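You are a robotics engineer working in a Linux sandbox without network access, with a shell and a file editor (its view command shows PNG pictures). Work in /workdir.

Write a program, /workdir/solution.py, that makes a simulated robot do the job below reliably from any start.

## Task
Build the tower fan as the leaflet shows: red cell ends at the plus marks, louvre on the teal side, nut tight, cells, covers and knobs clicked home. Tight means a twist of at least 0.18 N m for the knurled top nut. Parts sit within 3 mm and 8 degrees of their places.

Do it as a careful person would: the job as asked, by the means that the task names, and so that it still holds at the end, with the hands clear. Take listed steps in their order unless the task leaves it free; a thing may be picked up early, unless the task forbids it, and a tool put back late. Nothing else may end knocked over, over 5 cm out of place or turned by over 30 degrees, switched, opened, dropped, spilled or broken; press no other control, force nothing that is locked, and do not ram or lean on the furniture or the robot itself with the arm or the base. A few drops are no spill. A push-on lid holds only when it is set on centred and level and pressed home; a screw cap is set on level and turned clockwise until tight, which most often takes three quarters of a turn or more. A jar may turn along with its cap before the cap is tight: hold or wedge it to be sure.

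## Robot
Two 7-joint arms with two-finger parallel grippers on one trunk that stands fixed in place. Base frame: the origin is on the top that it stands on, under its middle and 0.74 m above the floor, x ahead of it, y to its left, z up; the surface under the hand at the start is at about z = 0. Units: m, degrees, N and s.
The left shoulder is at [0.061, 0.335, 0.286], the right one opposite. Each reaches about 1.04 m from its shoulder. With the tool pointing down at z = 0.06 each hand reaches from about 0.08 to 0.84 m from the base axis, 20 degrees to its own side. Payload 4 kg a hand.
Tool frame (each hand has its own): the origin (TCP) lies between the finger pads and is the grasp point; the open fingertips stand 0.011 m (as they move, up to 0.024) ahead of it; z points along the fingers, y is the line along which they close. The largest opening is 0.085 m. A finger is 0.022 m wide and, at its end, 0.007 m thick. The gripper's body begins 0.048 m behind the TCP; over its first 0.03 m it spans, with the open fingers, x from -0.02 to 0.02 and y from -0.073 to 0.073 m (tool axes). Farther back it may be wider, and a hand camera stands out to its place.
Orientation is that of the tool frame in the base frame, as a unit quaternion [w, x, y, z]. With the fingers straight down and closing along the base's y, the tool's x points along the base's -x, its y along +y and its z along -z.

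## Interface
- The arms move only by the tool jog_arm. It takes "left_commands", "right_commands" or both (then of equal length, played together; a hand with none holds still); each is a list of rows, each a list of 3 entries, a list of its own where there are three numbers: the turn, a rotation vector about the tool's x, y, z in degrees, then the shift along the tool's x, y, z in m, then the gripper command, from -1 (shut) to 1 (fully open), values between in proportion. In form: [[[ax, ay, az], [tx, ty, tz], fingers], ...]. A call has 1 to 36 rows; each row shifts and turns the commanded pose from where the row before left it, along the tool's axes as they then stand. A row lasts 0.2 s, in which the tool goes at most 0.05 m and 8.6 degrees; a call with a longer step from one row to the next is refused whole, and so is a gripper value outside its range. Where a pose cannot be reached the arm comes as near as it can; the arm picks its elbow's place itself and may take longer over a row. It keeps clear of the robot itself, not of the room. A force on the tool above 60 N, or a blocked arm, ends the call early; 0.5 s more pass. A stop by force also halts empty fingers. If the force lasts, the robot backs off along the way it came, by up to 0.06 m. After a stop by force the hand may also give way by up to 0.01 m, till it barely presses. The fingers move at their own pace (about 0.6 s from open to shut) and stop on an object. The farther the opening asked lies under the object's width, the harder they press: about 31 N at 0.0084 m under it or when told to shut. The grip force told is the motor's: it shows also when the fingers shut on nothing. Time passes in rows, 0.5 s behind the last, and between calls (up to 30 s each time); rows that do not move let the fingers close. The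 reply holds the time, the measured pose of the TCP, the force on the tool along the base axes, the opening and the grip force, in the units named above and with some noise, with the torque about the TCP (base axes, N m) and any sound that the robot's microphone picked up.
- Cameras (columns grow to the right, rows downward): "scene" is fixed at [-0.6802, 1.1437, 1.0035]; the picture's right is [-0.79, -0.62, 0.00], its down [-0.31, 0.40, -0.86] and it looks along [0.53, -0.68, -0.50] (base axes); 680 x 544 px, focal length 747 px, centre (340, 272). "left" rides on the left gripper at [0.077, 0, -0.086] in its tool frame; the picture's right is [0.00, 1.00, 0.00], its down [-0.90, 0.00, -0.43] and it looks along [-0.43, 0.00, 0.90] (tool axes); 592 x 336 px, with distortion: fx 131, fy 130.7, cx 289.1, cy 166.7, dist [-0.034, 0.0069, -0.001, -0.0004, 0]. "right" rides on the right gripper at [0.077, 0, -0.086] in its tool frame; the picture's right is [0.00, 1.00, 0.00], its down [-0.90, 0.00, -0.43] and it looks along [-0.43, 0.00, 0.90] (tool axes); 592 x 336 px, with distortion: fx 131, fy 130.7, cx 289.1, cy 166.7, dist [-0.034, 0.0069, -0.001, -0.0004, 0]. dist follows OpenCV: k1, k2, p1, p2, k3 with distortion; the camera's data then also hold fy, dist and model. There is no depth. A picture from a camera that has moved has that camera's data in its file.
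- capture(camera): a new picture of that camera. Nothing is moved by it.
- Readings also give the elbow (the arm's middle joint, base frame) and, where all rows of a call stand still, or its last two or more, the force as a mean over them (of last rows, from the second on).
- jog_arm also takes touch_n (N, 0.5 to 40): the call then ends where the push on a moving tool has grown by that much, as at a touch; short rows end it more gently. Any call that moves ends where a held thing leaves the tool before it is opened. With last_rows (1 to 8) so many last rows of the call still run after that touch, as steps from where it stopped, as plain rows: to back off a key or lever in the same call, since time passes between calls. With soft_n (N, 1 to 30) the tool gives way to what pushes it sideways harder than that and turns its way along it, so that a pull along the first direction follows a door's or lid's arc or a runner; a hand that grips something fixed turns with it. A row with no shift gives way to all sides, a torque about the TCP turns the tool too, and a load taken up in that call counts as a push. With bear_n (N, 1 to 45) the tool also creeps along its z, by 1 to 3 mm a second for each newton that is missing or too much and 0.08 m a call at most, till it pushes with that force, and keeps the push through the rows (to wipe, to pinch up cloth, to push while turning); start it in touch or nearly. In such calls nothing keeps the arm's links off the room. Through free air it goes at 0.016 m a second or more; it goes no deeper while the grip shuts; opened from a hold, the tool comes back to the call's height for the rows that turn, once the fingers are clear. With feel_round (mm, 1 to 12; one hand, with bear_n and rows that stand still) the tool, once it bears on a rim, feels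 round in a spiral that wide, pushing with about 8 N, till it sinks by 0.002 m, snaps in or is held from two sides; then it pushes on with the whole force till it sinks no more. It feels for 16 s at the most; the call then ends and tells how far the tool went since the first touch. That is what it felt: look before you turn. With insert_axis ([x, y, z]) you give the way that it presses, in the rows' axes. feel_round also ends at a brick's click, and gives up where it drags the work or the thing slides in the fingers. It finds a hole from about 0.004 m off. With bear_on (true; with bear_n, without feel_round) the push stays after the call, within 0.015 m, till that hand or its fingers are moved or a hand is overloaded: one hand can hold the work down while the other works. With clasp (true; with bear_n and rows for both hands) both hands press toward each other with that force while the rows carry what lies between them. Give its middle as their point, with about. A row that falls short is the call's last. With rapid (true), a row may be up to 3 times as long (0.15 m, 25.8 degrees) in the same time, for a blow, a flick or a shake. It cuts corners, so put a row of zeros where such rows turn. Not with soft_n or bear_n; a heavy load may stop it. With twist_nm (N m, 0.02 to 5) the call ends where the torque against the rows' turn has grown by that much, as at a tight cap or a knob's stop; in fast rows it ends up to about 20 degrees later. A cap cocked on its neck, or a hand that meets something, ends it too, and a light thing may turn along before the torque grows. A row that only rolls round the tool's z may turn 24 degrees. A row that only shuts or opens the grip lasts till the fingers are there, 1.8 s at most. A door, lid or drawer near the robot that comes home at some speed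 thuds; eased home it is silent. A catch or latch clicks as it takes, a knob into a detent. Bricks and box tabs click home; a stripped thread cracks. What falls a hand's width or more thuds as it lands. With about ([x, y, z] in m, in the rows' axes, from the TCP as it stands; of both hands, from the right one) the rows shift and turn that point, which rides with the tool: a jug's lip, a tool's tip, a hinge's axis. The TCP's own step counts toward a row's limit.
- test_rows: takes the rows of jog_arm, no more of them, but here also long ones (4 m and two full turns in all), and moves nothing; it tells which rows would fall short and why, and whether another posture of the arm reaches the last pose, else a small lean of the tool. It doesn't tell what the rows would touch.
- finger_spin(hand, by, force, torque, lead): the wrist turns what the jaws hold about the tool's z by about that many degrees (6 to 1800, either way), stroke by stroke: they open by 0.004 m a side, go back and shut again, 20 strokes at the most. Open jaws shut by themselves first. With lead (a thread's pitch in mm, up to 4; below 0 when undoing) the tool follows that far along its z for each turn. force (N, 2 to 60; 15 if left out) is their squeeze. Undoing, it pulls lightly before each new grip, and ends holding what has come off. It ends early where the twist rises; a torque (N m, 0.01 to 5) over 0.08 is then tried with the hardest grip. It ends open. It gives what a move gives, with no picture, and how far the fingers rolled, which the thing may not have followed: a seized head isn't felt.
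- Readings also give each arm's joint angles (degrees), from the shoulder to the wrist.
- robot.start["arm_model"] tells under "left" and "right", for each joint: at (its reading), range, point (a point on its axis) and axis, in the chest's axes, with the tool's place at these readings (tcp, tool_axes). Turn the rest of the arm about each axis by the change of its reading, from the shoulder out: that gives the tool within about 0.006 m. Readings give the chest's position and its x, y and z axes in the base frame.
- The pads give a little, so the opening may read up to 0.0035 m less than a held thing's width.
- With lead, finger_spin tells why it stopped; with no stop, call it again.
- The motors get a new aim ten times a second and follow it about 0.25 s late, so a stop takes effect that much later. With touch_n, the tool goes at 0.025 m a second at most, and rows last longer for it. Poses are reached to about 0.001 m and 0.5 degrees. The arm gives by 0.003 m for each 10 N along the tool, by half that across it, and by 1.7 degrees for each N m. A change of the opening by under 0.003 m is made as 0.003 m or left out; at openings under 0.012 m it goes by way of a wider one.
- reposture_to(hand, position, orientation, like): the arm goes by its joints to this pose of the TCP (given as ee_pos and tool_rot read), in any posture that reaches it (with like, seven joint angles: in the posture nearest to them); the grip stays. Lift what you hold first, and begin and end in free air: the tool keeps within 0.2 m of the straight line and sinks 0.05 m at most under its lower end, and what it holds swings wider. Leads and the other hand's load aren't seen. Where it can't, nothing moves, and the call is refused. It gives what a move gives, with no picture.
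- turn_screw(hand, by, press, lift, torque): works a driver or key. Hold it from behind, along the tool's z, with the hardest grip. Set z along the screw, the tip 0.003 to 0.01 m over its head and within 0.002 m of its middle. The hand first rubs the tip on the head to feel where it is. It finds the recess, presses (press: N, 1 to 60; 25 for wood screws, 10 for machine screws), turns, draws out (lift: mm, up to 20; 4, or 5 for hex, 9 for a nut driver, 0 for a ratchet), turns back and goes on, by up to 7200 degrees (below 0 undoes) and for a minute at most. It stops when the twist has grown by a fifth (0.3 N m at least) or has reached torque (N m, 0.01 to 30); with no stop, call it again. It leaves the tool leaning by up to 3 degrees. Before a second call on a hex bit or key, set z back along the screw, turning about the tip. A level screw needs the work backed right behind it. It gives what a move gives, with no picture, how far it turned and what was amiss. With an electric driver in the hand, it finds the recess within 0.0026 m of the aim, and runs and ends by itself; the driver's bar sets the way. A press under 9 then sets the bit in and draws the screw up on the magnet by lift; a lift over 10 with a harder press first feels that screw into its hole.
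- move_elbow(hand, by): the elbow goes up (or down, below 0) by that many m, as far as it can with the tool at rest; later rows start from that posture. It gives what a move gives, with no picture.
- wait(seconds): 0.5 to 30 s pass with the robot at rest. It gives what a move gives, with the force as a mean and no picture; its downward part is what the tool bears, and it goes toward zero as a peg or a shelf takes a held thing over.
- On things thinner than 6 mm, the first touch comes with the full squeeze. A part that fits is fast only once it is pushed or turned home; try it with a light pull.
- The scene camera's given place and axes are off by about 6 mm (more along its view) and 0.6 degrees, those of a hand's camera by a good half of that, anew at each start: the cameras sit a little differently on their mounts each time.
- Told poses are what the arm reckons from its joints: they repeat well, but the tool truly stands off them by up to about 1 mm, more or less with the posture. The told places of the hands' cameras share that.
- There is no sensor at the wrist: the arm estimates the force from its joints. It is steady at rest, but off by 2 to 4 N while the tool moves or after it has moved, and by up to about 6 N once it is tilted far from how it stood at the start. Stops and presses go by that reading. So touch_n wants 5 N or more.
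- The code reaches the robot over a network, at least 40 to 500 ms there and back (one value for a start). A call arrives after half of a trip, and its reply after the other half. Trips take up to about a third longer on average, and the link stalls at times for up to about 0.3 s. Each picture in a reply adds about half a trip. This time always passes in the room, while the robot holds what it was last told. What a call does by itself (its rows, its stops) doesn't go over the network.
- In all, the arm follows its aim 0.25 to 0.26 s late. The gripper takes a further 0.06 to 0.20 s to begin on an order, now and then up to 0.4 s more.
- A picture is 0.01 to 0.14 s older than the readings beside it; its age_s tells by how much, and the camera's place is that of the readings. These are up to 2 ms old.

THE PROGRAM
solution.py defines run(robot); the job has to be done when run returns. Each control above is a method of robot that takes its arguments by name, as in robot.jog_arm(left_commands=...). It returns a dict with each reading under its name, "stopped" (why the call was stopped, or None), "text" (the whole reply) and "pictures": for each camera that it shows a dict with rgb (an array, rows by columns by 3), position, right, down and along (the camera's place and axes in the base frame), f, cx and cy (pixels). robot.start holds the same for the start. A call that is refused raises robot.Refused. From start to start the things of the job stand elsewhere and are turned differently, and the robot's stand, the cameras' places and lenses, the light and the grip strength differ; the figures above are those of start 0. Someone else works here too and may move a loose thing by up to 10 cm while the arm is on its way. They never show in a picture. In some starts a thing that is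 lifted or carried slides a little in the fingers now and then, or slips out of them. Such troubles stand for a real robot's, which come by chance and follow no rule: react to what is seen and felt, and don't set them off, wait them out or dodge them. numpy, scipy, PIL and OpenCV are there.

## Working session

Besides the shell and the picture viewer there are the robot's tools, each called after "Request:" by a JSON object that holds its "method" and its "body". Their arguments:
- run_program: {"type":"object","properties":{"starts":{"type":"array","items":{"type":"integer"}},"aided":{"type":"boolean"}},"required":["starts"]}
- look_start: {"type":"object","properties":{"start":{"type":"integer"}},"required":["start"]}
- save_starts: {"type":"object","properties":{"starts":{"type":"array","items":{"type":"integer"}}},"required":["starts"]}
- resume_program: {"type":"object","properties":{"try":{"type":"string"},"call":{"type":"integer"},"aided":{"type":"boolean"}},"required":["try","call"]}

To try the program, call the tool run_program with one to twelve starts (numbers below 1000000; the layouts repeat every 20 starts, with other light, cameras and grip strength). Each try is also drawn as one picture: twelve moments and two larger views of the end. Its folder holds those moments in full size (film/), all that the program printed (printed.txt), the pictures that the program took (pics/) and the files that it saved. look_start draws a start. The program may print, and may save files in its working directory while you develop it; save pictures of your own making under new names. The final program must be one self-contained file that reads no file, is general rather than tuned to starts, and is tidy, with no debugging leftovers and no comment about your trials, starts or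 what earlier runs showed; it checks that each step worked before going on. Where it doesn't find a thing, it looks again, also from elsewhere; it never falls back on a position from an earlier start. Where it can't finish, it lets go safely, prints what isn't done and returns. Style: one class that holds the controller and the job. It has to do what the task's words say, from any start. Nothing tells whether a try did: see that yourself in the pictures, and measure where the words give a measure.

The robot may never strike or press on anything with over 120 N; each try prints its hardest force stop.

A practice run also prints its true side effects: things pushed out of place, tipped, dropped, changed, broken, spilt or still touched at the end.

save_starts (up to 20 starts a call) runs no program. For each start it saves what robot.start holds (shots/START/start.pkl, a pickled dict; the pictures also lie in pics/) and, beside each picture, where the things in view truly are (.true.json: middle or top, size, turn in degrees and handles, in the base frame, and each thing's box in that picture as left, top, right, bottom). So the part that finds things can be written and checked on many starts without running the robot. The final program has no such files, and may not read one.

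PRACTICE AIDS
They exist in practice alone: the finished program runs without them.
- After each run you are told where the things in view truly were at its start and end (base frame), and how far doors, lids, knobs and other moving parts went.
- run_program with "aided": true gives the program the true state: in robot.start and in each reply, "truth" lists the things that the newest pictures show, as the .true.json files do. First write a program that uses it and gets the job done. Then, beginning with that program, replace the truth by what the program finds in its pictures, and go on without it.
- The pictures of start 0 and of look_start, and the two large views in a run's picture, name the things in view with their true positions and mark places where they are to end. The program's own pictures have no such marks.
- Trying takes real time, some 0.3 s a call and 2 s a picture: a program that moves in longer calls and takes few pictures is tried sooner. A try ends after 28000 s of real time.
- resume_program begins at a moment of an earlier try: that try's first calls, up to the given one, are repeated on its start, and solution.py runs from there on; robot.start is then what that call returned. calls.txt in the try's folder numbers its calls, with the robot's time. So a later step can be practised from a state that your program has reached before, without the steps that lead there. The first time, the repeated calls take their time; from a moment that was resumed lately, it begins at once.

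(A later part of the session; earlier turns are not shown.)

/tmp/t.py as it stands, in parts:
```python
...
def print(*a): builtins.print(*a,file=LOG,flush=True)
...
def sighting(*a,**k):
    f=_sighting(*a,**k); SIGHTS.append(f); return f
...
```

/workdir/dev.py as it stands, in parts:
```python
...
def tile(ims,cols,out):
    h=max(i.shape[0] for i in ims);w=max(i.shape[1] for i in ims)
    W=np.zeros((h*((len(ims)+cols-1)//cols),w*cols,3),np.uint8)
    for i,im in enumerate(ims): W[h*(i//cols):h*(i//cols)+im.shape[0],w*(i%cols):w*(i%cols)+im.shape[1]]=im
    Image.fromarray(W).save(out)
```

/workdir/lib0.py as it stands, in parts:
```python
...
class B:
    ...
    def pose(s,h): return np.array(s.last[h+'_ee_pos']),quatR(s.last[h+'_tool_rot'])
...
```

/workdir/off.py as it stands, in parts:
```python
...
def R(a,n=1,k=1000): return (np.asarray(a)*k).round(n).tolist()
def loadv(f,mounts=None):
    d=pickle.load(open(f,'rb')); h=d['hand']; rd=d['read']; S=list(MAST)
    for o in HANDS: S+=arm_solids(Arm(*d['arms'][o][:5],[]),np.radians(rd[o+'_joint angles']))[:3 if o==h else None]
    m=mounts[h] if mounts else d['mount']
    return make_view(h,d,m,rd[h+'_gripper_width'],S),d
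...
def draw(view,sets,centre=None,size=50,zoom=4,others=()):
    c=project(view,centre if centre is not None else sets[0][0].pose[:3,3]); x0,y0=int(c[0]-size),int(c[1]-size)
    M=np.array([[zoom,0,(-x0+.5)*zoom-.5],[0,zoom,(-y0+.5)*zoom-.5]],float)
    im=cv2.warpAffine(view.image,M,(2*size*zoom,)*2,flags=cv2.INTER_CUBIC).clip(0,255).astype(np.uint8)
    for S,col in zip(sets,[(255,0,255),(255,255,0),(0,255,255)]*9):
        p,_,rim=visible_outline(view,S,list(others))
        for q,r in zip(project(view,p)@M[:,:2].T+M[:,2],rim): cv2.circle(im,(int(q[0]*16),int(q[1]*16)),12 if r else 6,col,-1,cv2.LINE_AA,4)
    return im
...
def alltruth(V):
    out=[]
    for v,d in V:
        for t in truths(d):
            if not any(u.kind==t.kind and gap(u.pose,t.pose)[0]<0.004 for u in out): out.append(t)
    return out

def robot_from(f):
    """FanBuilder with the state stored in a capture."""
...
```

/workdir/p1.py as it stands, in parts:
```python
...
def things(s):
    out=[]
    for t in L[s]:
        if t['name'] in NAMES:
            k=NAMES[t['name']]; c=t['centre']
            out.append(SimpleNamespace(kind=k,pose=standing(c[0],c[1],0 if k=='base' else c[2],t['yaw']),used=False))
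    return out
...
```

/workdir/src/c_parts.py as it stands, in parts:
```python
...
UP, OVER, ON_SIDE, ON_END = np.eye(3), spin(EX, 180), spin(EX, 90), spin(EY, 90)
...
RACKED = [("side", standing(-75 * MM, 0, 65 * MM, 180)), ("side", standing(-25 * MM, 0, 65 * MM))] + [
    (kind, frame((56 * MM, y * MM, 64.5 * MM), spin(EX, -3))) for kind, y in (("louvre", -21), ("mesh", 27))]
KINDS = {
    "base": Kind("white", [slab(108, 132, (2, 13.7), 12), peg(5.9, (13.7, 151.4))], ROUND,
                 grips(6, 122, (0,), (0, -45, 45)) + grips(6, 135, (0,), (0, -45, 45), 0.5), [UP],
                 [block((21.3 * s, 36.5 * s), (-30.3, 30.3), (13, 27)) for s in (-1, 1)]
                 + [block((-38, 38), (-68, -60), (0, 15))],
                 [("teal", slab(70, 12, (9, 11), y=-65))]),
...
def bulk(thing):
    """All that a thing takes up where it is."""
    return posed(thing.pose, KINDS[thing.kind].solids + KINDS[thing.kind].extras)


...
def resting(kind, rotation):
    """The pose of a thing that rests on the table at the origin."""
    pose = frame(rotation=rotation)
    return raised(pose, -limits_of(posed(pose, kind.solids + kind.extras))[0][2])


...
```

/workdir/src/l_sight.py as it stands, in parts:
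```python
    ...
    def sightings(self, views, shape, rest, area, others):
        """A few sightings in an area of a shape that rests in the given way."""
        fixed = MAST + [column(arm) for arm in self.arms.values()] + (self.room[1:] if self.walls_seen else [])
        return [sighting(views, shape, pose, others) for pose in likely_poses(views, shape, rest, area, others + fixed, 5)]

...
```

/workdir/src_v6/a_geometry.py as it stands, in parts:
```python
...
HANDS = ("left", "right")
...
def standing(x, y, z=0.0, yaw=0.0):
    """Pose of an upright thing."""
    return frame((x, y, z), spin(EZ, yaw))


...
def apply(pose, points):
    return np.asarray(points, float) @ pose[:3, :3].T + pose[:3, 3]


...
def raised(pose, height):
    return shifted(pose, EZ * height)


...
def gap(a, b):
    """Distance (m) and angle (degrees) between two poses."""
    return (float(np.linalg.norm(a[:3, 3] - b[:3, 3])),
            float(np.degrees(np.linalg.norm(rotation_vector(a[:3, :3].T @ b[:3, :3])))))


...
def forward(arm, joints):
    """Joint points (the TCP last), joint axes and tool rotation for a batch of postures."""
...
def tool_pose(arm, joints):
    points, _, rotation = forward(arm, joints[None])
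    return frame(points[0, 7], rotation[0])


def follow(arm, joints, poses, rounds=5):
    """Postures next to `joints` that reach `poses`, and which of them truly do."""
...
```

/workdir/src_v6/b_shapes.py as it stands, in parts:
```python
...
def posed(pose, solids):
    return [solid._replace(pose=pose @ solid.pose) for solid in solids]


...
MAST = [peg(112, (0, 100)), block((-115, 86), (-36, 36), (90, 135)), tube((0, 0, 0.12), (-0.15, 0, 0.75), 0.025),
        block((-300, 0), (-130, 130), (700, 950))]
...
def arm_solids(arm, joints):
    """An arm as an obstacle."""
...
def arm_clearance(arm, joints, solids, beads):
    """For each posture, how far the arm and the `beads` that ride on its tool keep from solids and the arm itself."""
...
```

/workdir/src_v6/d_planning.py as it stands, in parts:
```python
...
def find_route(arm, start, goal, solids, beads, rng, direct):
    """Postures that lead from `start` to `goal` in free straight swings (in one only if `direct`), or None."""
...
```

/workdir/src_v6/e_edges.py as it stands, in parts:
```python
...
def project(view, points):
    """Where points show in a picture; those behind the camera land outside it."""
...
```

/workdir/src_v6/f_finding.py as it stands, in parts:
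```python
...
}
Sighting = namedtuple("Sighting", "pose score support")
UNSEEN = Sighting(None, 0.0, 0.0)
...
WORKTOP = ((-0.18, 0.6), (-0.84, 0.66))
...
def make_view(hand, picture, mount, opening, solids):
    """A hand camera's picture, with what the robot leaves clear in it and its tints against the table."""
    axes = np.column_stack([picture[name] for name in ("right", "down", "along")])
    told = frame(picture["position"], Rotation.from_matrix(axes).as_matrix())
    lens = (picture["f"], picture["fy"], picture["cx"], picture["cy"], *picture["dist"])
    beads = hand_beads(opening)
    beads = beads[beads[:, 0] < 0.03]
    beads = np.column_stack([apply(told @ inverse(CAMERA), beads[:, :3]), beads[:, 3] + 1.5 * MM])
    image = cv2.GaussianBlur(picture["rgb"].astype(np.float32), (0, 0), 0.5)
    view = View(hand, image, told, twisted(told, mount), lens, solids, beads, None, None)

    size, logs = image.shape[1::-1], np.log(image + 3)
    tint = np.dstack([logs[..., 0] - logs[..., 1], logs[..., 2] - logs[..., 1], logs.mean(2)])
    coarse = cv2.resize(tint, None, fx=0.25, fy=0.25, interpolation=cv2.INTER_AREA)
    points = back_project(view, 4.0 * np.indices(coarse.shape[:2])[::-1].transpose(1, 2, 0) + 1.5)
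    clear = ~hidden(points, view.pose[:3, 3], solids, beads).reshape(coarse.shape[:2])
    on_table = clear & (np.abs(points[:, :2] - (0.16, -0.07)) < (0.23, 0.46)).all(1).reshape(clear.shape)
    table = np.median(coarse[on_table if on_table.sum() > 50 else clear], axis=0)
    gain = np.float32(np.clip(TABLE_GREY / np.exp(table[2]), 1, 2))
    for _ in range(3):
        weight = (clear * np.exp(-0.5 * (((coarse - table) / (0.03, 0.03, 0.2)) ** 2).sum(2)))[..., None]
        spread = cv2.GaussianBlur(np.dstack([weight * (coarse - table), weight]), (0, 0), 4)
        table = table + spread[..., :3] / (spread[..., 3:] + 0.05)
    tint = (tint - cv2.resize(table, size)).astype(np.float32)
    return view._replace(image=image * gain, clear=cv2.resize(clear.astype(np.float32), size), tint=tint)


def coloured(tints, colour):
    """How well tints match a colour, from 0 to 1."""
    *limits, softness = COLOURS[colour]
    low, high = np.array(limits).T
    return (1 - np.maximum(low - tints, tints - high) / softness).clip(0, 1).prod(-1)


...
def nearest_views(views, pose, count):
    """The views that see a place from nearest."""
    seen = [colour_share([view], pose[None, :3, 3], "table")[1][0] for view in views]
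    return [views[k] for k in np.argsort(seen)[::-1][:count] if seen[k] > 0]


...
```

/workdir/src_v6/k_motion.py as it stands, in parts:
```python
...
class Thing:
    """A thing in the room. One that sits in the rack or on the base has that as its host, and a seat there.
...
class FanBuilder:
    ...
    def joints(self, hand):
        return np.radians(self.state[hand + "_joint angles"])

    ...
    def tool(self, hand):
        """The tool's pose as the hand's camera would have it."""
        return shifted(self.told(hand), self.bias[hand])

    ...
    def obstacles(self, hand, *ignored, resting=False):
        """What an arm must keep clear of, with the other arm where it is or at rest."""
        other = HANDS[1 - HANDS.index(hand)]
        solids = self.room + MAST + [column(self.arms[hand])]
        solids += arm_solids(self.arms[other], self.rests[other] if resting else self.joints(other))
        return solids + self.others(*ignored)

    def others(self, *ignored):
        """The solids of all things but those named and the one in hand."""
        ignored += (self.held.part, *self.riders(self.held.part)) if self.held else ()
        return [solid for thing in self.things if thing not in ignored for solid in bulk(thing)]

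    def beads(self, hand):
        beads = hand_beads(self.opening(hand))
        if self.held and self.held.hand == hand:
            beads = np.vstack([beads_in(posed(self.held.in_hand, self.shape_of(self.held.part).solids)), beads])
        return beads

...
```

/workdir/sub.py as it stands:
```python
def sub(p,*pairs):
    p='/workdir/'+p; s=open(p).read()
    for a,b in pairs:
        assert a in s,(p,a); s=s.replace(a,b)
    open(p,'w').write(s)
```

View /workdir/v/a.png

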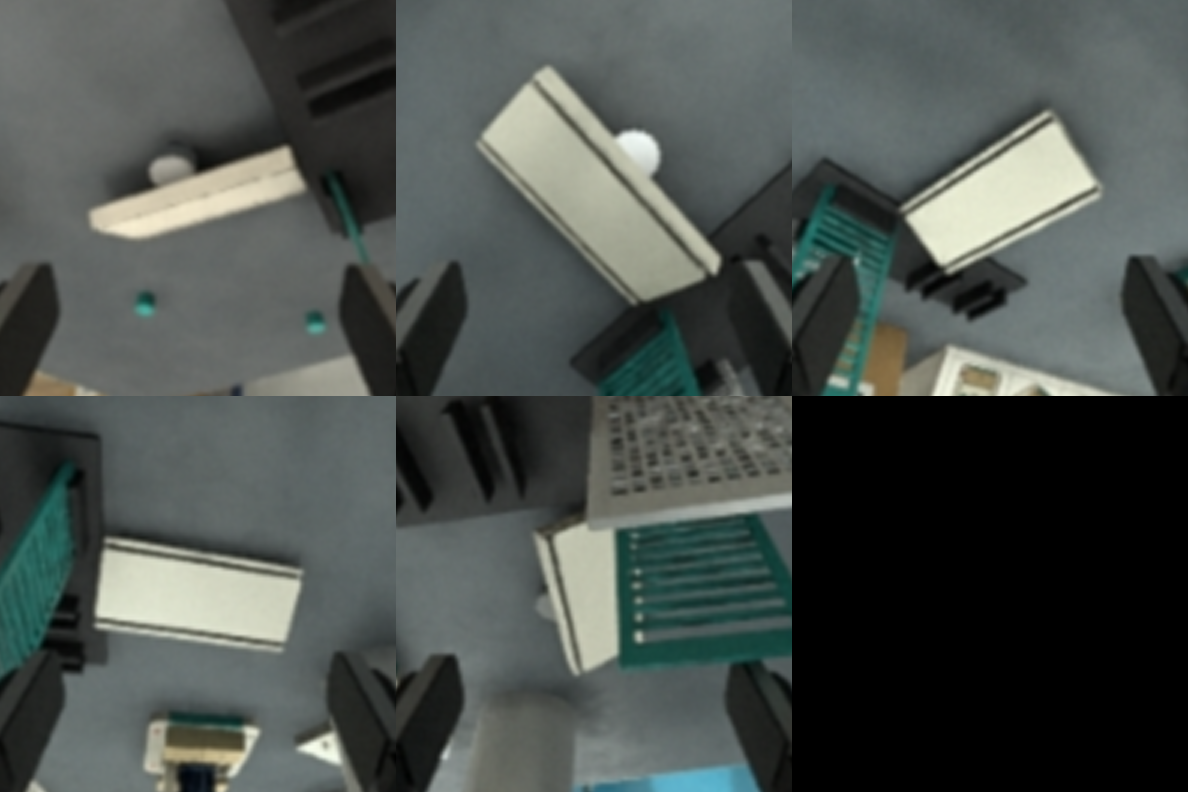

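```bash
cd /workdir && export OMP_NUM_THREADS=1 OPENBLAS_NUM_THREADS=1; head -22 runs/023_start133/log.txt | cut -c1-330; cat > q4.py <<'E'
exec(open('/workdir/off.py').read())
run=sys.argv[1]
fs=sorted(glob.glob(run+'/cap*'))[:16]; print([f[-15:-4] for f in fs])
st=sorted(glob.glob(run+'/state*'))[1]; s,_,d=robot_from(st)
V=[loadv(f,s.mounts)[0] for f in fs if 'survey' in f or 'spin' in f]
print([R(r.pose[:2,3]-r.half[:2]*(1,0),0) for r in s.room[1::2]])
T=[t for t in alltruth([loadv(f,s.mounts) for f in fs]) if t.kind=='plate'][0]
s.things=[t for t in s.things if t.kind!='plate']
print('true',sighting(V,KINDS['plate'],T.pose,s.others())[1:],R(T.pose[:3,3]))
for ws in (False,True):
    s.walls_seen=ws
    print([(R(x.pose[:2,3],0),round(x.score,2),round(x.support,2)) for x in s.sightings(V,KINDS['plate'],resting(KINDS['plate'],UP),WORKTOP,s.others())])
tile([draw(v,[posed(T.pose,KINDS['plate'].solids)],T.pose[:3,3],50,3) for v in nearest_views(V,T.pose,4)],4,'v/a.png')
E
python q4.py runs/023_start133
```

```text
== looking round call 2 clock 2.2 cpu 0
  INSPECT 84 plate [250.0, -215.0, 137.0] sup 0.37 ([253.0, -207.0, 51.0], 'err [-136.2, 81.9, 40.2] yaw -73.4 tilt 90.0/0')
  INSPECT 119 plate [253.0, -207.0, 51.0] sup 0.35 ([248.0, -210.0, 33.0], 'err [-140.6, 78.9, 21.7] yaw 2.8 tilt 12.1/0')
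  INSPECT 147 plate [330.0, -478.0, 137.0] sup 0.04 ([438.0, -379.0, 116.0], 'err [48.8, -89.7, 105.2] yaw 17.0 tilt 86.2/0')
  INSPECT 171 plate [482.0, -663.0, 10.0] sup 0.18 ([386.0, -715.0, 186.0], 'err [-3.3, -425.5, 174.7] yaw -89.3 tilt 9.4/0')
  INSPECT 199 plate [-13.0, -782.0, 10.0] sup 0.14 ([-115.0, -858.0, 164.0], 'err [-503.6, -568.9, 153.1] yaw 80.5 tilt 5.4/0')
  INSPECT 232 plate [431.0, -74.0, 10.0] sup 0.40 ([474.0, -78.0, 33.0], 'err [84.8, 211.2, 22.0] yaw 78.2 tilt 71.1/0')
  INSPECT 264 plate [167.0, -233.0, 10.0] sup 0.24 ([218.0, -211.0, 38.0], 'err [-170.6, 78.1, 27.1] yaw 42.2 tilt 21.6/0')
  things base(250,-215) rack(330,-478) side(329,-403) side(329,-453) louvre(309,-534) mesh(357,-534) cover(194,35) cover(342,140) cell(312,-89) cell(91,-63) drum(404,-207) drum(394,-132) drum(311,24) motor(182,-334) knob(106,-619) knob(119,-553) nut(188,-507) plate(474,-78,t71) MISSING []
== making room call 264 clock 542.6 cpu 124
== first cell call 264 clock 542.6 cpu 125
  aim 271 cell [0.71, 0.71] [0.71, 0.71] moved [1.1, 0.0, -0.0] err [1.1, -0.9, -0.2] yaw 0.4 tilt 0.0/0
  grasp right pitch -24 / -24 [313.0, -89.0, 9.0] w 18.0 34.0 cost 2.8
  LOST 275 jog_arm [314.0, -82.0, 75.0] after 6.5 s  stopped in row 3 (right hand): the held thing left the tool; the comm
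first cell: the cell has left the fingers
  RECOVER 275
  INSPECT 345 plate [474.0, -78.0, 10.0] sup 0.41 ([493.0, -112.0, 11.0], 'err [104.4, 177.1, -0.0] yaw 79.7 tilt 0.0/0')
  INSPECT 378 plate [250.0, -215.0, 137.0] sup 0.33 ([248.0, -216.0, 46.0], 'err [-140.9, 72.7, 35.0] yaw 4.4 tilt 8.6/0')
  INSPECT 410 plate [248.0, -216.0, 46.0] sup 0.32 ([246.0, -221.0, 25.0], 'err [-142.9, 67.9, 13.7] yaw 1.0 tilt 0.0/0')
  INSPECT 441 plate [330.0, -478.0, 137.0] sup 0.19 ([327.0, -404.0, 66.0], 'err [-62.4, -115.3, 54.7] yaw 13.8 tilt 90.3/0')
  INSPECT 456 plate [495.0, -27.0, 10.0] sup 0.39 ([452.0, -121.0, 37.0], 'err [62.8, 167.8, 26.3] yaw 22.7 tilt 132.3/0')
  INSPECT 485 plate [452.0, -121.0, 37.0] sup 0.31 ([479.0, -140.0, 30.0], 'err [89.8, 148.5, 19.2] yaw 78.9 tilt 110.2/0')
['0006_survey', '0010_survey', '0015_survey', '0018_survey', '0022_survey', '0026_survey', '0030_survey', '0033_survey', 'p_0037_spin', 'p_0039_spin', 'p_0041_spin', 'p_0043_spin', 'p_0048_spin', 'p_0050_spin', 'p_0052_spin', 'p_0054_spin']
[[489.0, -810.0], [486.0, -748.0], [483.0, -688.0], [483.0, -628.0], [480.0, -568.0], [480.0, -508.0], [480.0, -448.0], [453.0, -388.0], [354.0, -328.0], [348.0, -268.0], [459.0, -208.0], [462.0, -148.0], [462.0, -88.0], [465.0, -28.0], [484.0, 32.0], [483.0, 92.0], [486.0, 152.0], [486.0, 212.0], [477.0, 272.0], [479.0, 332.0], [480.0, 392.0], [486.0, 452.0], [486.0, 512.0], [486.0, 572.0], [486.0, 632.0]]
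true (0.3492588896350411, 0.6785183273653811) [389.0, -289.0, 11.0]
[([488.0, -28.0], 0.23, 0.21), ([481.0, -387.0], 0.21, 0.27), ([389.0, -290.0], 0.35, 0.68), ([494.0, -76.0], 0.16, 0.37), ([493.0, 348.0], 0.17, 0.19)]
[([484.0, -324.0], 0.15, 0.33), ([496.0, -736.0], 0.18, 0.22), ([-73.0, -747.0], 0.09, 0.13), ([407.0, -546.0], 0.0, 0.08), ([413.0, -469.0], 0.0, 0.08)]
```

View /workdir/v/a.png

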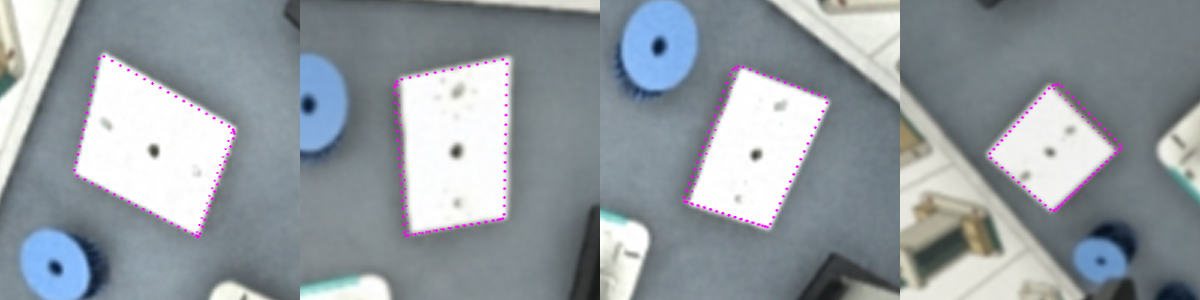

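```bash
cd /workdir && export OMP_NUM_THREADS=1 OPENBLAS_NUM_THREADS=1; cat > q5.py <<'E'
exec(open('/workdir/off.py').read())
# per run: survey scores of true parts, and raw brightness
runs=sorted(glob.glob('runs/0[12][36890]*'))[int(sys.argv[1])::2]
for run in runs:
    fs=[f for f in sorted(glob.glob(run+'/cap*'))[:16] if 'survey' in f or 'spin' in f]
    s,_,d=robot_from(sorted(glob.glob(run+'/state*'))[1]); L=[loadv(f,s.mounts) for f in fs]; V=[v for v,d in L]; T=alltruth(L); row={}
    for t in T:
        if t.kind in dict(RACKED) or t.kind=='base': continue
        oth=[b for u in s.things if gap(u.pose,t.pose)[0]>.02 for b in bulk(u)]
        x=sighting(V,KINDS[t.kind],t.pose,oth); row[t.kind]=min(row.get(t.kind,9),x.score)
    t=[t for t in T if t.kind=='plate'][0]; v=nearest_views(V,t.pose,1)[0]; px=project(v,apply(t.pose,[.012,.015,.002])); d=[d for u,d in L if u is v][0]
    B=[u for u in s.things if u.kind=='base'][0]; bs=sighting(V,KINDS['base'],B.pose,s.others(B)).score
    print(run[5:8],run[14:],*['%s %2.0f'%(k[:3],row.get(k,0)*100) for k in ('cover','plate','cell','drum','motor','knob','nut')],'bas %2.0f'%(bs*100),d['rgb'][int(px[1]),int(px[0])],flush=True)
E
(python q5.py 0 > /tmp/q5a & python q5.py 1 > /tmp/q5b; wait); sort /tmp/q5a /tmp/q5b | awk '{m=99; for(i=4;i<=18;i+=2) if($i<m && $i>0) m=$i; if(m<50 || $0 ~ /2[45][0-9]/) print}'
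```

```text
016 58 cov 63 pla 78 cel 61 dru 59 mot 70 kno 73 nut 67 bas 66 [254 255 254]
016 59 cov 73 pla 67 cel 65 dru 68 mot 65 kno 71 nut 69 bas 53 [254 247 233]
016 61 cov 71 pla 70 cel 67 dru 62 mot 68 kno 74 nut 72 bas 65 [239 244 230]
016 71 cov 70 pla 76 cel 61 dru 63 mot 63 kno 72 nut 65 bas 63 [246 240 221]
016 76 cov 64 pla 63 cel 69 dru 67 mot 68 kno 74 nut 35 bas 70 [254 254 250]
018 100 cov 62 pla 55 cel 69 dru 61 mot 66 kno 70 nut 47 bas 61 [24 24 20]
018 101 cov 57 pla 72 cel 49 dru 50 mot 50 kno 60 nut 55 bas 56 [187 193 189]
018 103 cov 69 pla 73 cel 59 dru 62 mot 47 kno 67 nut 48 bas 49 [230 229 214]
018 105 cov 74 pla 79 cel 67 dru 63 mot 67 kno 69 nut 68 bas 64 [243 255 250]
018 106 cov 68 pla 67 cel 71 dru 65 mot 68 kno 69 nut 70 bas 66 [246 233 210]
018 107 cov 50 pla 68 cel 71 dru 54 mot 58 kno 73 nut 60 bas 66 [245 246 242]
018 109 cov 32 pla 49 cel 70 dru 63 mot 73 kno 77 nut 73 bas 63 [255 255 255]
019 111 cov 55 pla 58 cel 63 dru 63 mot 69 kno 68 nut 67 bas 62 [254 255 255]
019 113 cov 71 pla 77 cel 64 dru 66 mot 64 kno 71 nut 68 bas 65 [247 236 216]
019 114 cov 70 pla 75 cel 63 dru 64 mot 60 kno 63 nut 43 bas 61 [204 208 197]
019 115 cov 68 pla 65 cel 62 dru 62 mot 52 kno 71 nut 69 bas 65 [242 248 237]
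019 116 cov 68 pla 66 cel 56 dru 60 mot 52 kno 70 nut 28 bas 59 [248 252 252]
019 118 cov 74 pla 79 cel 61 dru 61 mot 65 kno 75 nut 70 bas 67 [255 254 247]
019 119 cov 76 pla 73 cel 59 dru 58 mot 70 kno 71 nut 63 bas 63 [255 253 255]
020 120 cov 67 pla 69 cel 69 dru 60 mot 66 kno 66 nut 42 bas 65 [31 31 29]
020 123 cov 67 pla 63 cel 62 dru 63 mot 55 kno 70 nut 67 bas 67 [255 255 251]
020 125 cov 73 pla 80 cel 70 dru 65 mot 65 kno 66 nut 65 bas 65 [252 255 255]
023 127 cov 65 pla 52 cel 70 dru 61 mot 57 kno 65 nut 50 bas 63 [240 235 213]
023 128 cov 67 pla 56 cel 68 dru 66 mot 50 kno 70 nut 63 bas 68 [255 254 226]
023 133 cov 58 pla 35 cel 66 dru 64 mot 64 kno 67 nut 66 bas 62 [253 255 253]
023 134 cov 51 pla 33 cel 69 dru 65 mot 61 kno 65 nut 50 bas 64 [255 255 255]
023 136 cov 74 pla 68 cel 67 dru 67 mot 68 kno 73 nut 56 bas 70 [245 243 227]
```

```bash
cd /workdir && export OMP_NUM_THREADS=1 OPENBLAS_NUM_THREADS=1; ls runs/023_start133 | grep -E "cap_(137|138|139|14[0-2]|17[0-4])"; sed -n '1380,1395p;1712,1725p' runs/023_start133/calls.txt | tr '\n' ';'; sed -n 60,184p src/a_geometry.py; sed -n 60,129p src/b_shapes.py
```

```text
cap_1374_close.pkl
cap_1380_take_motor.pkl
cap_1402_survey.pkl
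cap_1405_survey.pkl
cap_1408_survey.pkl
cap_1412_survey.pkl
cap_1415_survey.pkl
cap_1419_survey.pkl
cap_1422_survey.pkl
cap_1426_survey.pkl
cap_1429_survey.pkl
cap_1700_close.pkl
cap_1705_close.pkl
cap_1709_close.pkl
cap_1714_close.pkl
cap_1726_survey.pkl
cap_1729_survey.pkl
cap_1732_survey.pkl
cap_1735_survey.pkl
cap_1738_survey.pkl
1380 2775.0 s jog_arm;1381 2777.6 s jog_arm;1382 2779.0 s jog_arm;1383 2780.4 s jog_arm;1384 2781.7 s jog_arm;1385 2785.8 s jog_arm;1386 2786.8 s jog_arm;1387 2787.8 s jog_arm;1388 2788.8 s jog_arm;1389 2789.8 s jog_arm;1390 2790.7 s jog_arm;1391 2794.7 s jog_arm;1392 2795.9 s jog_arm;1393 2803.7 s jog_arm;1394 2811.4 s jog_arm;1395 2816.8 s jog_arm;1712 3472.8 s jog_arm;1713 3473.8 s jog_arm;1714 3475.4 s jog_arm;1715 3476.3 s jog_arm;1716 3481.4 s jog_arm;1717 3489.1 s jog_arm;1718 3492.9 s reposture_to;1719 3496.5 s jog_arm;1720 3497.2 s jog_arm;1721 3497.3 s capture;1722 3499.1 s jog_arm;1723 3499.8 s jog_arm;1724 3499.9 s capture;1725 3503.1 s jog_arm;
def rotation_vector(rotation):
    return Rotation.from_matrix(rotation).as_rotvec()


def gap(a, b):
    """Distance (m) and angle (degrees) between two poses."""
    return (float(np.linalg.norm(a[:3, 3] - b[:3, 3])),
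            float(np.degrees(np.linalg.norm(rotation_vector(a[:3, :3].T @ b[:3, :3])))))


def blend(a, b, share):
    turn = Rotation.from_rotvec(share * rotation_vector(a[:3, :3].T @ b[:3, :3])).as_matrix()
    return frame(a[:3, 3] + share * (b[:3, 3] - a[:3, 3]), a[:3, :3] @ turn)


def yaw_of(pose):
    return float(np.degrees(np.arctan2(pose[1, 0], pose[0, 0])))


def tilt_of(pose):
    return float(np.degrees(np.arccos(np.clip(pose[2, 2], -1, 1))))


def pointing_down(yaw, pitch=0.0, roll=0.0):
    """Tool rotation with the camera's side toward `yaw`; a positive pitch lifts the camera's side."""
    return spin(EZ, yaw) @ np.diag([1.0, -1.0, -1.0]) @ spin(EX, roll) @ spin(EY, pitch)


def unit(vector):
    return vector / (np.linalg.norm(vector, axis=-1, keepdims=True) + 1e-12)


# ---------------------------------------------------------------- arm kinematics

Arm = namedtuple("Arm", "points axes tool_axes low high shunned")


def turns(axes, angles):
    """Rotation matrices for a batch of angles (rad) about one axis, or about one axis each."""
    return Rotation.from_rotvec(np.asarray(axes) * angles[:, None]).as_matrix()


def arm_from_model(model, chest):
    """The told arm, turned back to where all joints read zero."""
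    points = np.array(model["point"] + [model["tcp"]], float) + chest
    axes = unit(np.array(model["axis"], float))
    tool = np.array(model["tool_axes"], float).T
    for j, angle in enumerate(model["at"]):
        back = spin(axes[j], -angle)
        points[j + 1:] = (points[j + 1:] - points[j]) @ back.T + points[j]
        axes[j + 1:] = axes[j + 1:] @ back.T
        tool = back @ tool
    limits = np.radians(model["range"])
    return Arm(points, axes, Rotation.from_matrix(tool).as_matrix(), limits[:, 0], limits[:, 1], [])


def forward(arm, joints):
    """Joint points (the TCP last), joint axes and tool rotation for a batch of postures."""
    count = len(joints)
    points, axes = np.empty((count, 8, 3)), np.empty((count, 7, 3))
    rotation = np.tile(np.eye(3), (count, 1, 1))
    points[:, 0] = arm.points[0]
    for j in range(7):
        axes[:, j] = rotation @ arm.axes[j]
        rotation = rotation @ turns(arm.axes[j], joints[:, j])
        points[:, j + 1] = points[:, j] + rotation @ (arm.points[j + 1] - arm.points[j])
    return points, axes, rotation @ arm.tool_axes


def tool_pose(arm, joints):
    points, _, rotation = forward(arm, joints[None])
    return frame(points[0, 7], rotation[0])


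def follow(arm, joints, poses, rounds=5):
    """Postures next to `joints` that reach `poses`, and which of them truly do."""
    joints = joints.copy()
    for _ in range(rounds + 1):
        points, axes, rotation = forward(arm, joints)
        error = np.hstack([poses[:, :3, 3] - points[:, 7],
                           0.3 * rotation_vector(poses[:, :3, :3] @ rotation.transpose(0, 2, 1))])
        jacobian = np.concatenate([np.cross(axes, points[:, 7:] - points[:, :7]), 0.3 * axes], 2)
        normal = jacobian.transpose(0, 2, 1) @ jacobian + 1e-5 * np.eye(6)
        step = (jacobian @ np.linalg.solve(normal, error[..., None]))[..., 0]
        joints += step * np.minimum(1, 0.4 / (np.abs(step).max(1, keepdims=True) + 1e-9))
    return joints, np.linalg.norm(error, axis=1) < 0.5 * MM


def postures(arm, poses, swivels):
    """Postures for each pose, by elbow swivel and wrist side: the poses' indices and the joints."""
    index, swivel, flip = (a.ravel() for a in np.meshgrid(
        np.arange(len(poses)), np.radians(swivels), (1, -1), indexing="ij"))
    goal = poses[index]
    upper, fore, hand = np.diff(arm.points[[1, 3, 5, 7], 2])
    reach = goal[:, :3, 3] - hand * goal[:, :3, 2] - (*arm.points[0, :2], arm.points[1, 2])
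    length = np.linalg.norm(reach, axis=1).clip(0.2, upper + fore - 1e-4)[:, None]
    toward = unit(reach)
    up = unit(EZ - toward * toward[:, 2:])
    along = (upper ** 2 - fore ** 2 + length ** 2) / (2 * length)
    elbow = toward * along + np.sqrt(upper ** 2 - along ** 2) * (
        np.cos(swivel)[:, None] * up + np.sin(swivel)[:, None] * np.cross(toward, up))
    q = np.zeros((len(goal), 7))
    ahead = np.where((elbow[:, :2] * toward[:, :2]).sum(1) < -0.02, -1, 1)
    q[:, 0] = np.arctan2(ahead * elbow[:, 1], ahead * elbow[:, 0])
    q[:, 1] = ahead * np.arccos(unit(elbow)[:, 2])
    rotation = turns(EZ, q[:, 0]) @ turns(EY, q[:, 1])
    lower = (unit(toward * length - elbow)[:, None] @ rotation)[:, 0]
    q[:, 2], q[:, 3] = np.arctan2(lower[:, 1], lower[:, 0]), np.arccos(lower[:, 2].clip(-1, 1))
    rotation = rotation @ turns(EZ, q[:, 2]) @ turns(EY, q[:, 3])
    wrist = rotation.transpose(0, 2, 1) @ goal[:, :3, :3] @ arm.tool_axes.T
    q[:, 4] = np.arctan2(flip * wrist[:, 1, 2], flip * wrist[:, 0, 2])
    q[:, 5] = flip * np.arccos(wrist[:, 2, 2].clip(-1, 1))
    q[:, 6] = np.arctan2(flip * wrist[:, 2, 1], -flip * wrist[:, 2, 0])
    q[:, ::2] *= np.sign(arm.axes[::2, 2])
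    near = (limit_margin(arm, q) > -0.05) & (np.linalg.norm(reach, axis=1) < upper + fore)
    if not near.any():
        return index[near], q[near]
    q, reached = follow(arm, q[near], goal[near], 4)
    return index[near][reached], q[reached]


def limit_margin(arm, joints):
    return np.minimum(joints - arm.low, arm.high - joints).min(-1)

        spans = [np.linspace(-h, h, int(np.ceil(1.4 * h / radius)) + 1) for h in (solid.half - 0.7 * radius).clip(0)]
        beads += [(*apply(solid.pose, point), radius) for point in itertools.product(*spans)]
    return np.array(beads)


# ---------------------------------------------------------------- the robot's body

WIDEST = 85 * MM
MAST = [peg(112, (0, 100)), block((-115, 86), (-36, 36), (90, 135)), tube((0, 0, 0.12), (-0.15, 0, 0.75), 0.025),
        block((-300, 0), (-130, 130), (700, 950))]
TABLE = block((-2000, 2000), (-2000, 2000), (-200, 0))
UNSEEN_ROOM = [TABLE, block((380, 900), (-900, 900), (0, 185)), block((530, 900), (-900, 900), (0, 275))]


def fingertip(opening):
    """How far the fingertips stand ahead of the TCP."""
    return np.sqrt(0.0575 ** 2 - (opening / 2 - 0.0057) ** 2) - 0.033


def hand_beads(opening):
    """Spheres (x, y, z, radius in the tool's frame) that fill a hand, its camera and its wrist."""
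    half, tip = opening / 2 / MM, fingertip(opening) / MM
    finger = [(x, half + 3.5, tip - 3.5, 3.5) for x in (-8, -2.7, 2.7, 8)]
    finger += [(x, half + 6.5, tip - back, 6.5) for x in (-5, 5) for back in (12, 22, 32)]
    joint, corner = (half + 8, tip - 45), (half + 26, tip - 52)
    finger += [(x, y, z, 8) for x in (-12, 0, 12) for y, z in np.linspace(joint, (13, -70), 3)]
    finger += [(x, y, z, 10) for x in (-5, 5) for y, z in np.linspace(corner, (55 + half / 5, -82), 3)]
    finger += [(x, y, -58, 10) for x in (-10, 0, 10) for y in (5, 15)]
    finger += [(0, 20, -86, 21), (0, 42, -90, 15), (-38, 14, -97, 20), (-38, 14, -112, 20),
               (84, 10, -95, 18), (84, 10, -108, 18), (60, 25, -170, 28)]
    middle = [(0, 0, -back, radius) for back, radius in ((112, 41), (145, 44), (185, 46), (225, 46), (265, 46))]
    middle += [(56, 0, -124, 16), (76, 0, -124, 16), (62, 0, -170, 28)]
    return np.array(finger + [(x, -y, z, r) for x, y, z, r in finger] + middle) * MM


def placed_beads(poses, beads):
    return beads[:, :3] @ poses[:, :3, :3].transpose(0, 2, 1) + poses[:, None, :3, 3]


def tool_poses(points, rotation):
    poses = np.tile(np.eye(4), (len(points), 1, 1))
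    poses[:, :3, :3], poses[:, :3, 3] = rotation, points[:, 7]
    return poses


def column(arm):
    return tube(arm.points[0] * (1, 1, 0), arm.points[0] * (1, 1, 0) + 0.3 * EZ, 0.056)


def arm_solids(arm, joints):
    """An arm as an obstacle."""
    points, _, rotation = forward(arm, joints[None])
    ends = [(points[0, a], points[0, b], unit(points[0, b] - points[0, a])) for a, b in ((1, 3), (3, 5), (5, 6))]
    hand = [block((-58, 102), (-50, 50), (-190, -76)), block((-22, 22), (-75, 75), (-95, 25))]
    return ([column(arm)] + [tube(a - 0.05 * way, b + 0.05 * way, 0.056) for a, b, way in ends]
            + posed(frame(points[0, 7], rotation[0]), hand))


def arm_clearance(arm, joints, solids, beads):
    """For each posture, how far the arm and the `beads` that ride on its tool keep from solids and the arm itself."""
    points, _, rotation = forward(arm, joints)
    shoulder, elbow, wrist = points[:, 1:2], points[:, 3:4], points[:, 5:6]
    upper = shoulder + np.linspace(0.42, 1, 5)[:, None] * (elbow - shoulder)
    fore = elbow + np.linspace(0.2, 1, 5)[:, None] * (wrist - elbow)
    hand = placed_beads(tool_poses(points, rotation), beads)
    along = unit(elbow - shoulder)
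    share = ((hand - shoulder) * along).sum(2, keepdims=True).clip(0, 0.42)
    own = (np.linalg.norm(hand - shoulder - share * along, axis=2) - beads[:, 3] - 0.056).min(1)
    links = clearance(solids, np.hstack([upper, fore]), np.full(10, 0.06))
    return np.minimum(np.minimum(own, links), clearance(solids, hand, beads[:, 3]))
```

```bash
cd /workdir && export OMP_NUM_THREADS=1 OPENBLAS_NUM_THREADS=1; grep -n "tint" src/*.py | grep -v "^src/f_" | cut -c1-140; python - <<'E'
from sub import sub
sub('src/f_finding.py',
('''Sighting = namedtuple''','''LIGHT_COLOURS = ("white", "cream", "tan", "pale", "grey")  # these cannot be told apart in glare
Sighting = namedtuple'''),
('''    """A hand camera's picture, with what the robot leaves clear in it and its tints against the table."""''',
 '''    """A hand camera's picture, with what the robot leaves clear in it, its tints against the table and its glare."""'''),
('''    tint = (tint - cv2.resize(table, size)).astype(np.float32)
''','''    glare = (image[..., :2].max(2) > 247) & (image[..., :2].min(2) > 215)
    tint = np.dstack([tint - cv2.resize(table, size), glare]).astype(np.float32)
'''),
('''    return (1 - np.maximum(low - tints, tints - high) / softness).clip(0, 1).prod(-1)
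''','''    match = (1 - np.maximum(low - tints[..., :3], tints[..., :3] - high) / softness).clip(0, 1).prod(-1)
    return np.maximum(match, tints[..., 3]) if colour in LIGHT_COLOURS else match
'''))
E
sed -n 1,58p src/e_edges.py | grep -A8 "def sample"; sed -i "s#runs/0\[12\]\[36890\]\*#runs/0[12][36890]*#" q5.py; (python q5.py 0 > /tmp/q5c & python q5.py 1 > /tmp/q5d; wait); sort /tmp/q5c /tmp/q5d | awk '{m=99; for(i=4;i<=18;i+=2) if($i<m && $i>0) m=$i; if(m<52 || $0 ~ /25[0-9]/) print}'
```

```text
src/e_edges.py:5:View = namedtuple("View", "hand image told pose lens solids beads clear tint")
src/g_strays.py:22:    table = coloured(view.tint, "table")
src/g_strays.py:23:    match = coloured(view.tint, colour) * (1 - 0.7 * table)
src/g_strays.py:24:    explained = np.maximum(np.maximum(table, 0.7 * coloured(view.tint, "shadow")), covered(room + OFF_THE_TABLE))
src/g_strays.py:28:            looks = np.maximum(coloured(view.tint, kind.colour), coloured(view.tint, ANY_SIDE.get(thing.kind, kind.colour
src/g_strays.py:31:                explained = np.maximum(explained, covered(posed(thing.pose, [solid])) * coloured(view.tint, spot_colour))
src/g_strays.py:134:            total, weights = total + weight * min(sample(view.tint, pixels[seen])[:, 2].std() / 0.16, 1), weights + weig
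def sample(image, pixels):
    flat = pixels.reshape(-1, 2).astype(np.float32)
    grid = np.resize(flat, (len(flat) // 1000 + 1, 1000, 2))
    values = cv2.remap(image, grid, None, cv2.INTER_LINEAR, borderMode=cv2.BORDER_REPLICATE)
    return values.reshape(-1, *image.shape[2:])[:len(flat)].reshape(pixels.shape[:-1] + image.shape[2:])


def hidden(points, eye, solids, beads=None):
    """Which points the solids and spheres hide from an eye."""
016 58 cov 73 pla 78 cel 61 dru 59 mot 70 kno 73 nut 67 bas 66 [254 255 254]
016 59 cov 78 pla 71 cel 65 dru 68 mot 65 kno 71 nut 69 bas 53 [254 247 233]
016 74 cov 68 pla 72 cel 54 dru 59 mot 51 kno 65 nut 64 bas 62 [201 202 188]
016 76 cov 73 pla 67 cel 69 dru 67 mot 68 kno 74 nut 35 bas 71 [254 254 250]
018 100 cov 70 pla 69 cel 69 dru 61 mot 66 kno 70 nut 47 bas 63 [24 24 20]
018 101 cov 57 pla 72 cel 49 dru 50 mot 50 kno 60 nut 55 bas 56 [187 193 189]
018 103 cov 69 pla 73 cel 59 dru 62 mot 47 kno 67 nut 48 bas 49 [230 229 214]
018 105 cov 74 pla 79 cel 67 dru 63 mot 67 kno 69 nut 68 bas 64 [243 255 250]
018 108 cov 68 pla 72 cel 63 dru 61 mot 51 kno 74 nut 54 bas 64 [231 230 222]
018 109 cov 72 pla 66 cel 70 dru 63 mot 73 kno 77 nut 73 bas 66 [255 255 255]
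019 111 cov 72 pla 77 cel 63 dru 63 mot 69 kno 68 nut 67 bas 63 [254 255 255]
019 114 cov 70 pla 75 cel 63 dru 64 mot 60 kno 63 nut 43 bas 61 [204 208 197]
019 116 cov 68 pla 66 cel 56 dru 60 mot 52 kno 70 nut 28 bas 59 [248 252 252]
019 118 cov 74 pla 80 cel 61 dru 61 mot 65 kno 75 nut 70 bas 67 [255 254 247]
019 119 cov 76 pla 79 cel 59 dru 58 mot 70 kno 71 nut 63 bas 63 [255 253 255]
020 115 cov 68 pla 70 cel 64 dru 62 mot 51 kno 74 nut 74 bas 54 [217 218 209]
020 120 cov 72 pla 70 cel 69 dru 60 mot 66 kno 66 nut 42 bas 66 [31 31 29]
020 123 cov 70 pla 72 cel 62 dru 63 mot 55 kno 70 nut 67 bas 67 [255 255 251]
020 125 cov 73 pla 80 cel 70 dru 65 mot 65 kno 66 nut 65 bas 65 [252 255 255]
023 127 cov 66 pla 59 cel 70 dru 61 mot 57 kno 65 nut 50 bas 63 [240 235 213]
023 128 cov 67 pla 66 cel 68 dru 66 mot 50 kno 70 nut 63 bas 68 [255 254 226]
023 133 cov 68 pla 69 cel 66 dru 64 mot 64 kno 67 nut 66 bas 63 [253 255 253]
023 134 cov 61 pla 66 cel 69 dru 65 mot 61 kno 65 nut 50 bas 65 [255 255 255]
```

```bash
cd /workdir && export OMP_NUM_THREADS=1 OPENBLAS_NUM_THREADS=1; cat > q6.py <<'E'
exec(open('/workdir/off.py').read())
for c in ('1709','1714','1726'):
    s,v,d=robot_from(glob.glob(f'runs/023_start133/cap_{c}*')[0])
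    print(c,d['hand'],{h:(R(s.tool(h)[:3,3],0),s.state[h+'_joint angles']) for h in HANDS})
    for h in HANDS:
        t=time.time(); sol=s.obstacles(h); b=s.beads(h)
        print(h,R(arm_clearance(s.arms[h],np.array([s.joints(h),s.rests[h]]),sol,b)),R(s.rests[h],0,57.3),[ (lambda r:r and len(r))(find_route(s.arms[h],s.joints(h),s.rests[h],sol,b,s.rng,True)) for _ in range(2)],round(time.time()-t))
s,v,d=robot_from('runs/023_start133/cap_1380_take_motor.pkl')
print({h:(R(s.tool(h)[:3,3],0),s.state[h+'_joint angles']) for h in HANDS},[(t.kind,R(t.pose[:3,3],0)) for t in s.things if t.kind=='plate'])
E
python q6.py; sed -n '1714,1727p' runs/023_start133/calls.txt | tr '\n' ';';  sed -n '/INSPECT 1716/,/REFUSED 1740/p' runs/023_start133/log.txt | cut -c1-100
```

```text
1709 right {'left': ([330.0, 499.0, 403.0], [-14.4, 0.1, 17.9, 88.8, 0.1, 91.0, 2.3]), 'right': ([271.0, 175.0, 60.0], [60.1, 41.2, 0.7, 101.4, 147.1, -26.8, 73.1])}
left [30.0, 30.0] [-32.0, 1.0, 0.0, 89.0, -0.0, 91.0, 2.0] [1, 1] 0
right [30.0, 30.0] [-32.0, 1.0, 0.0, 89.0, 0.0, 91.0, 2.0] [3, 3] 1
1714 right {'left': ([330.0, 499.0, 403.0], [-14.4, 0.1, 17.9, 88.8, 0.1, 91.0, 2.3]), 'right': ([275.0, 180.0, 61.0], [60.3, 53.9, 5.1, 71.3, 157.1, -67.0, 130.4])}
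left [30.0, 30.0] [-32.0, 1.0, 0.0, 89.0, -0.0, 91.0, 2.0] [1, 1] 0
right [30.0, 30.0] [-32.0, 1.0, 0.0, 89.0, 0.0, 91.0, 2.0] [3, 3] 1
1726 left {'left': ([306.0, 37.0, 282.0], [35.1, 8.3, -22.7, 104.2, 11.6, 61.8, -51.0]), 'right': ([330.0, -501.0, 399.0], [-23.2, 0.4, 9.4, 89.1, -0.1, 90.6, 2.9])}
left [30.0, 30.0] [-32.0, 1.0, 0.0, 89.0, -0.0, 91.0, 2.0] [1, 1] 0
right [30.0, 30.0] [-32.0, 1.0, 0.0, 89.0, 0.0, 91.0, 2.0] [1, 1] 0
{'left': ([193.0, -331.0, 72.0], [67.8, 60.7, 0.1, 55.3, -26.8, 64.1, -83.9]), 'right': ([328.0, -499.0, 399.0], [-50.1, 0.5, -17.8, 89.1, 0.2, 90.1, 2.3])} [('plate', [250.0, -209.0, 35.0])]
1714 3475.4 s jog_arm;1715 3476.3 s jog_arm;1716 3481.4 s jog_arm;1717 3489.1 s jog_arm;1718 3492.9 s reposture_to;1719 3496.5 s jog_arm;1720 3497.2 s jog_arm;1721 3497.3 s capture;1722 3499.1 s jog_arm;1723 3499.8 s jog_arm;1724 3499.9 s capture;1725 3503.1 s jog_arm;1726 3503.8 s jog_arm;1727 3503.9 s capture;  INSPECT 1716 motor [270.0, 180.0, 10.0] sup 1.00 ([270.0, 180.0, 9.0], 'err [0.9, -0.4, -0.5] yaw 
  things base(251,-215) rack(330,-478) side(329,-403) side(330,-453) louvre(310,-534) mesh(358,-534)
  BRING_OUT 1716 [([270.0, 180.0, 9.0], 0)]
ring motor: the right arm finds no free way
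  RECOVER 1716
ring motor: the right arm finds no free way
  RECOVER 1718
  REFUSED 1740 reposture_to [-3.0, 280.0, 280.0] [-150.0, -41.0, 19.0, 133.0, 12.0, 87.0, -29.0] Non
```

```bash
cd /workdir && export OMP_NUM_THREADS=1 OPENBLAS_NUM_THREADS=1; cat > q6.py <<'E'
exec(open('/workdir/off.py').read())
s,v,d=robot_from(glob.glob(f'runs/023_start133/cap_1714*')[0]); h='right'; arm=s.arms[h]
q=s.joints(h)[None]; P=tool_pose(arm,q[0])
for z in np.linspace(0,.28,15): q,ok=follow(arm,q,raised(P,z)[None],4)
q=q[0]; print(R(q,0,57.3),R(arm.low,0,57.3),R(arm.high,0,57.3))
s.things.append(Thing('plate',standing(.25,-.212,.035,10)))
sol=s.obstacles(h); b=s.beads(h); print(R(arm_clearance(arm,np.array([q,s.rests[h]]),sol,b)))
for k in range(6):
    t=time.time(); r=find_route(arm,q,s.rests[h],sol,b,s.rng,True); print(r and len(r),round(time.time()-t,1))
for name,S in (('mast',MAST),('room',s.room),('other',arm_solids(s.arms['left'],s.joints('left'))),('things',s.others())):
    print(name,R(arm_clearance(arm,np.linspace(q,s.rests[h],12),S,b),0))
print(R(forward(arm,np.linspace(q,s.rests[h],12))[0][:,7],0))
E
python q6.py
```

```text
[60.0, 43.0, 6.0, 41.0, 158.0, -107.0, 117.0] [-175.0, -126.0, -175.0, 2.0, -175.0, -117.0, -175.0] [175.0, 126.0, 175.0, 145.0, 175.0, 117.0, 175.0]
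[30.0, 30.0]
3 0.4
None 0.5
3 0.5
3 0.5
None 0.5
None 0.5
mast [30.0, 30.0, 30.0, 30.0, 30.0, 30.0, 30.0, 30.0, 30.0, 30.0, 30.0, 30.0]
room [30.0, 30.0, 30.0, 30.0, 30.0, 30.0, 30.0, 30.0, 30.0, 30.0, 30.0, 30.0]
other [30.0, 30.0, 30.0, 30.0, 30.0, 30.0, 30.0, 30.0, 30.0, 30.0, 30.0, 30.0]
things [30.0, 30.0, 30.0, 30.0, 30.0, 30.0, 30.0, 30.0, 30.0, 30.0, 30.0, 30.0]
[[274.0, 181.0, 341.0], [337.0, 246.0, 389.0], [436.0, 277.0, 475.0], [563.0, 245.0, 577.0], [690.0, 138.0, 666.0], [785.0, -33.0, 717.0], [819.0, -235.0, 717.0], [783.0, -422.0, 667.0], [688.0, -554.0, 585.0], [562.0, -606.0, 496.0], [435.0, -581.0, 427.0], [330.0, -500.0, 400.0]]
```

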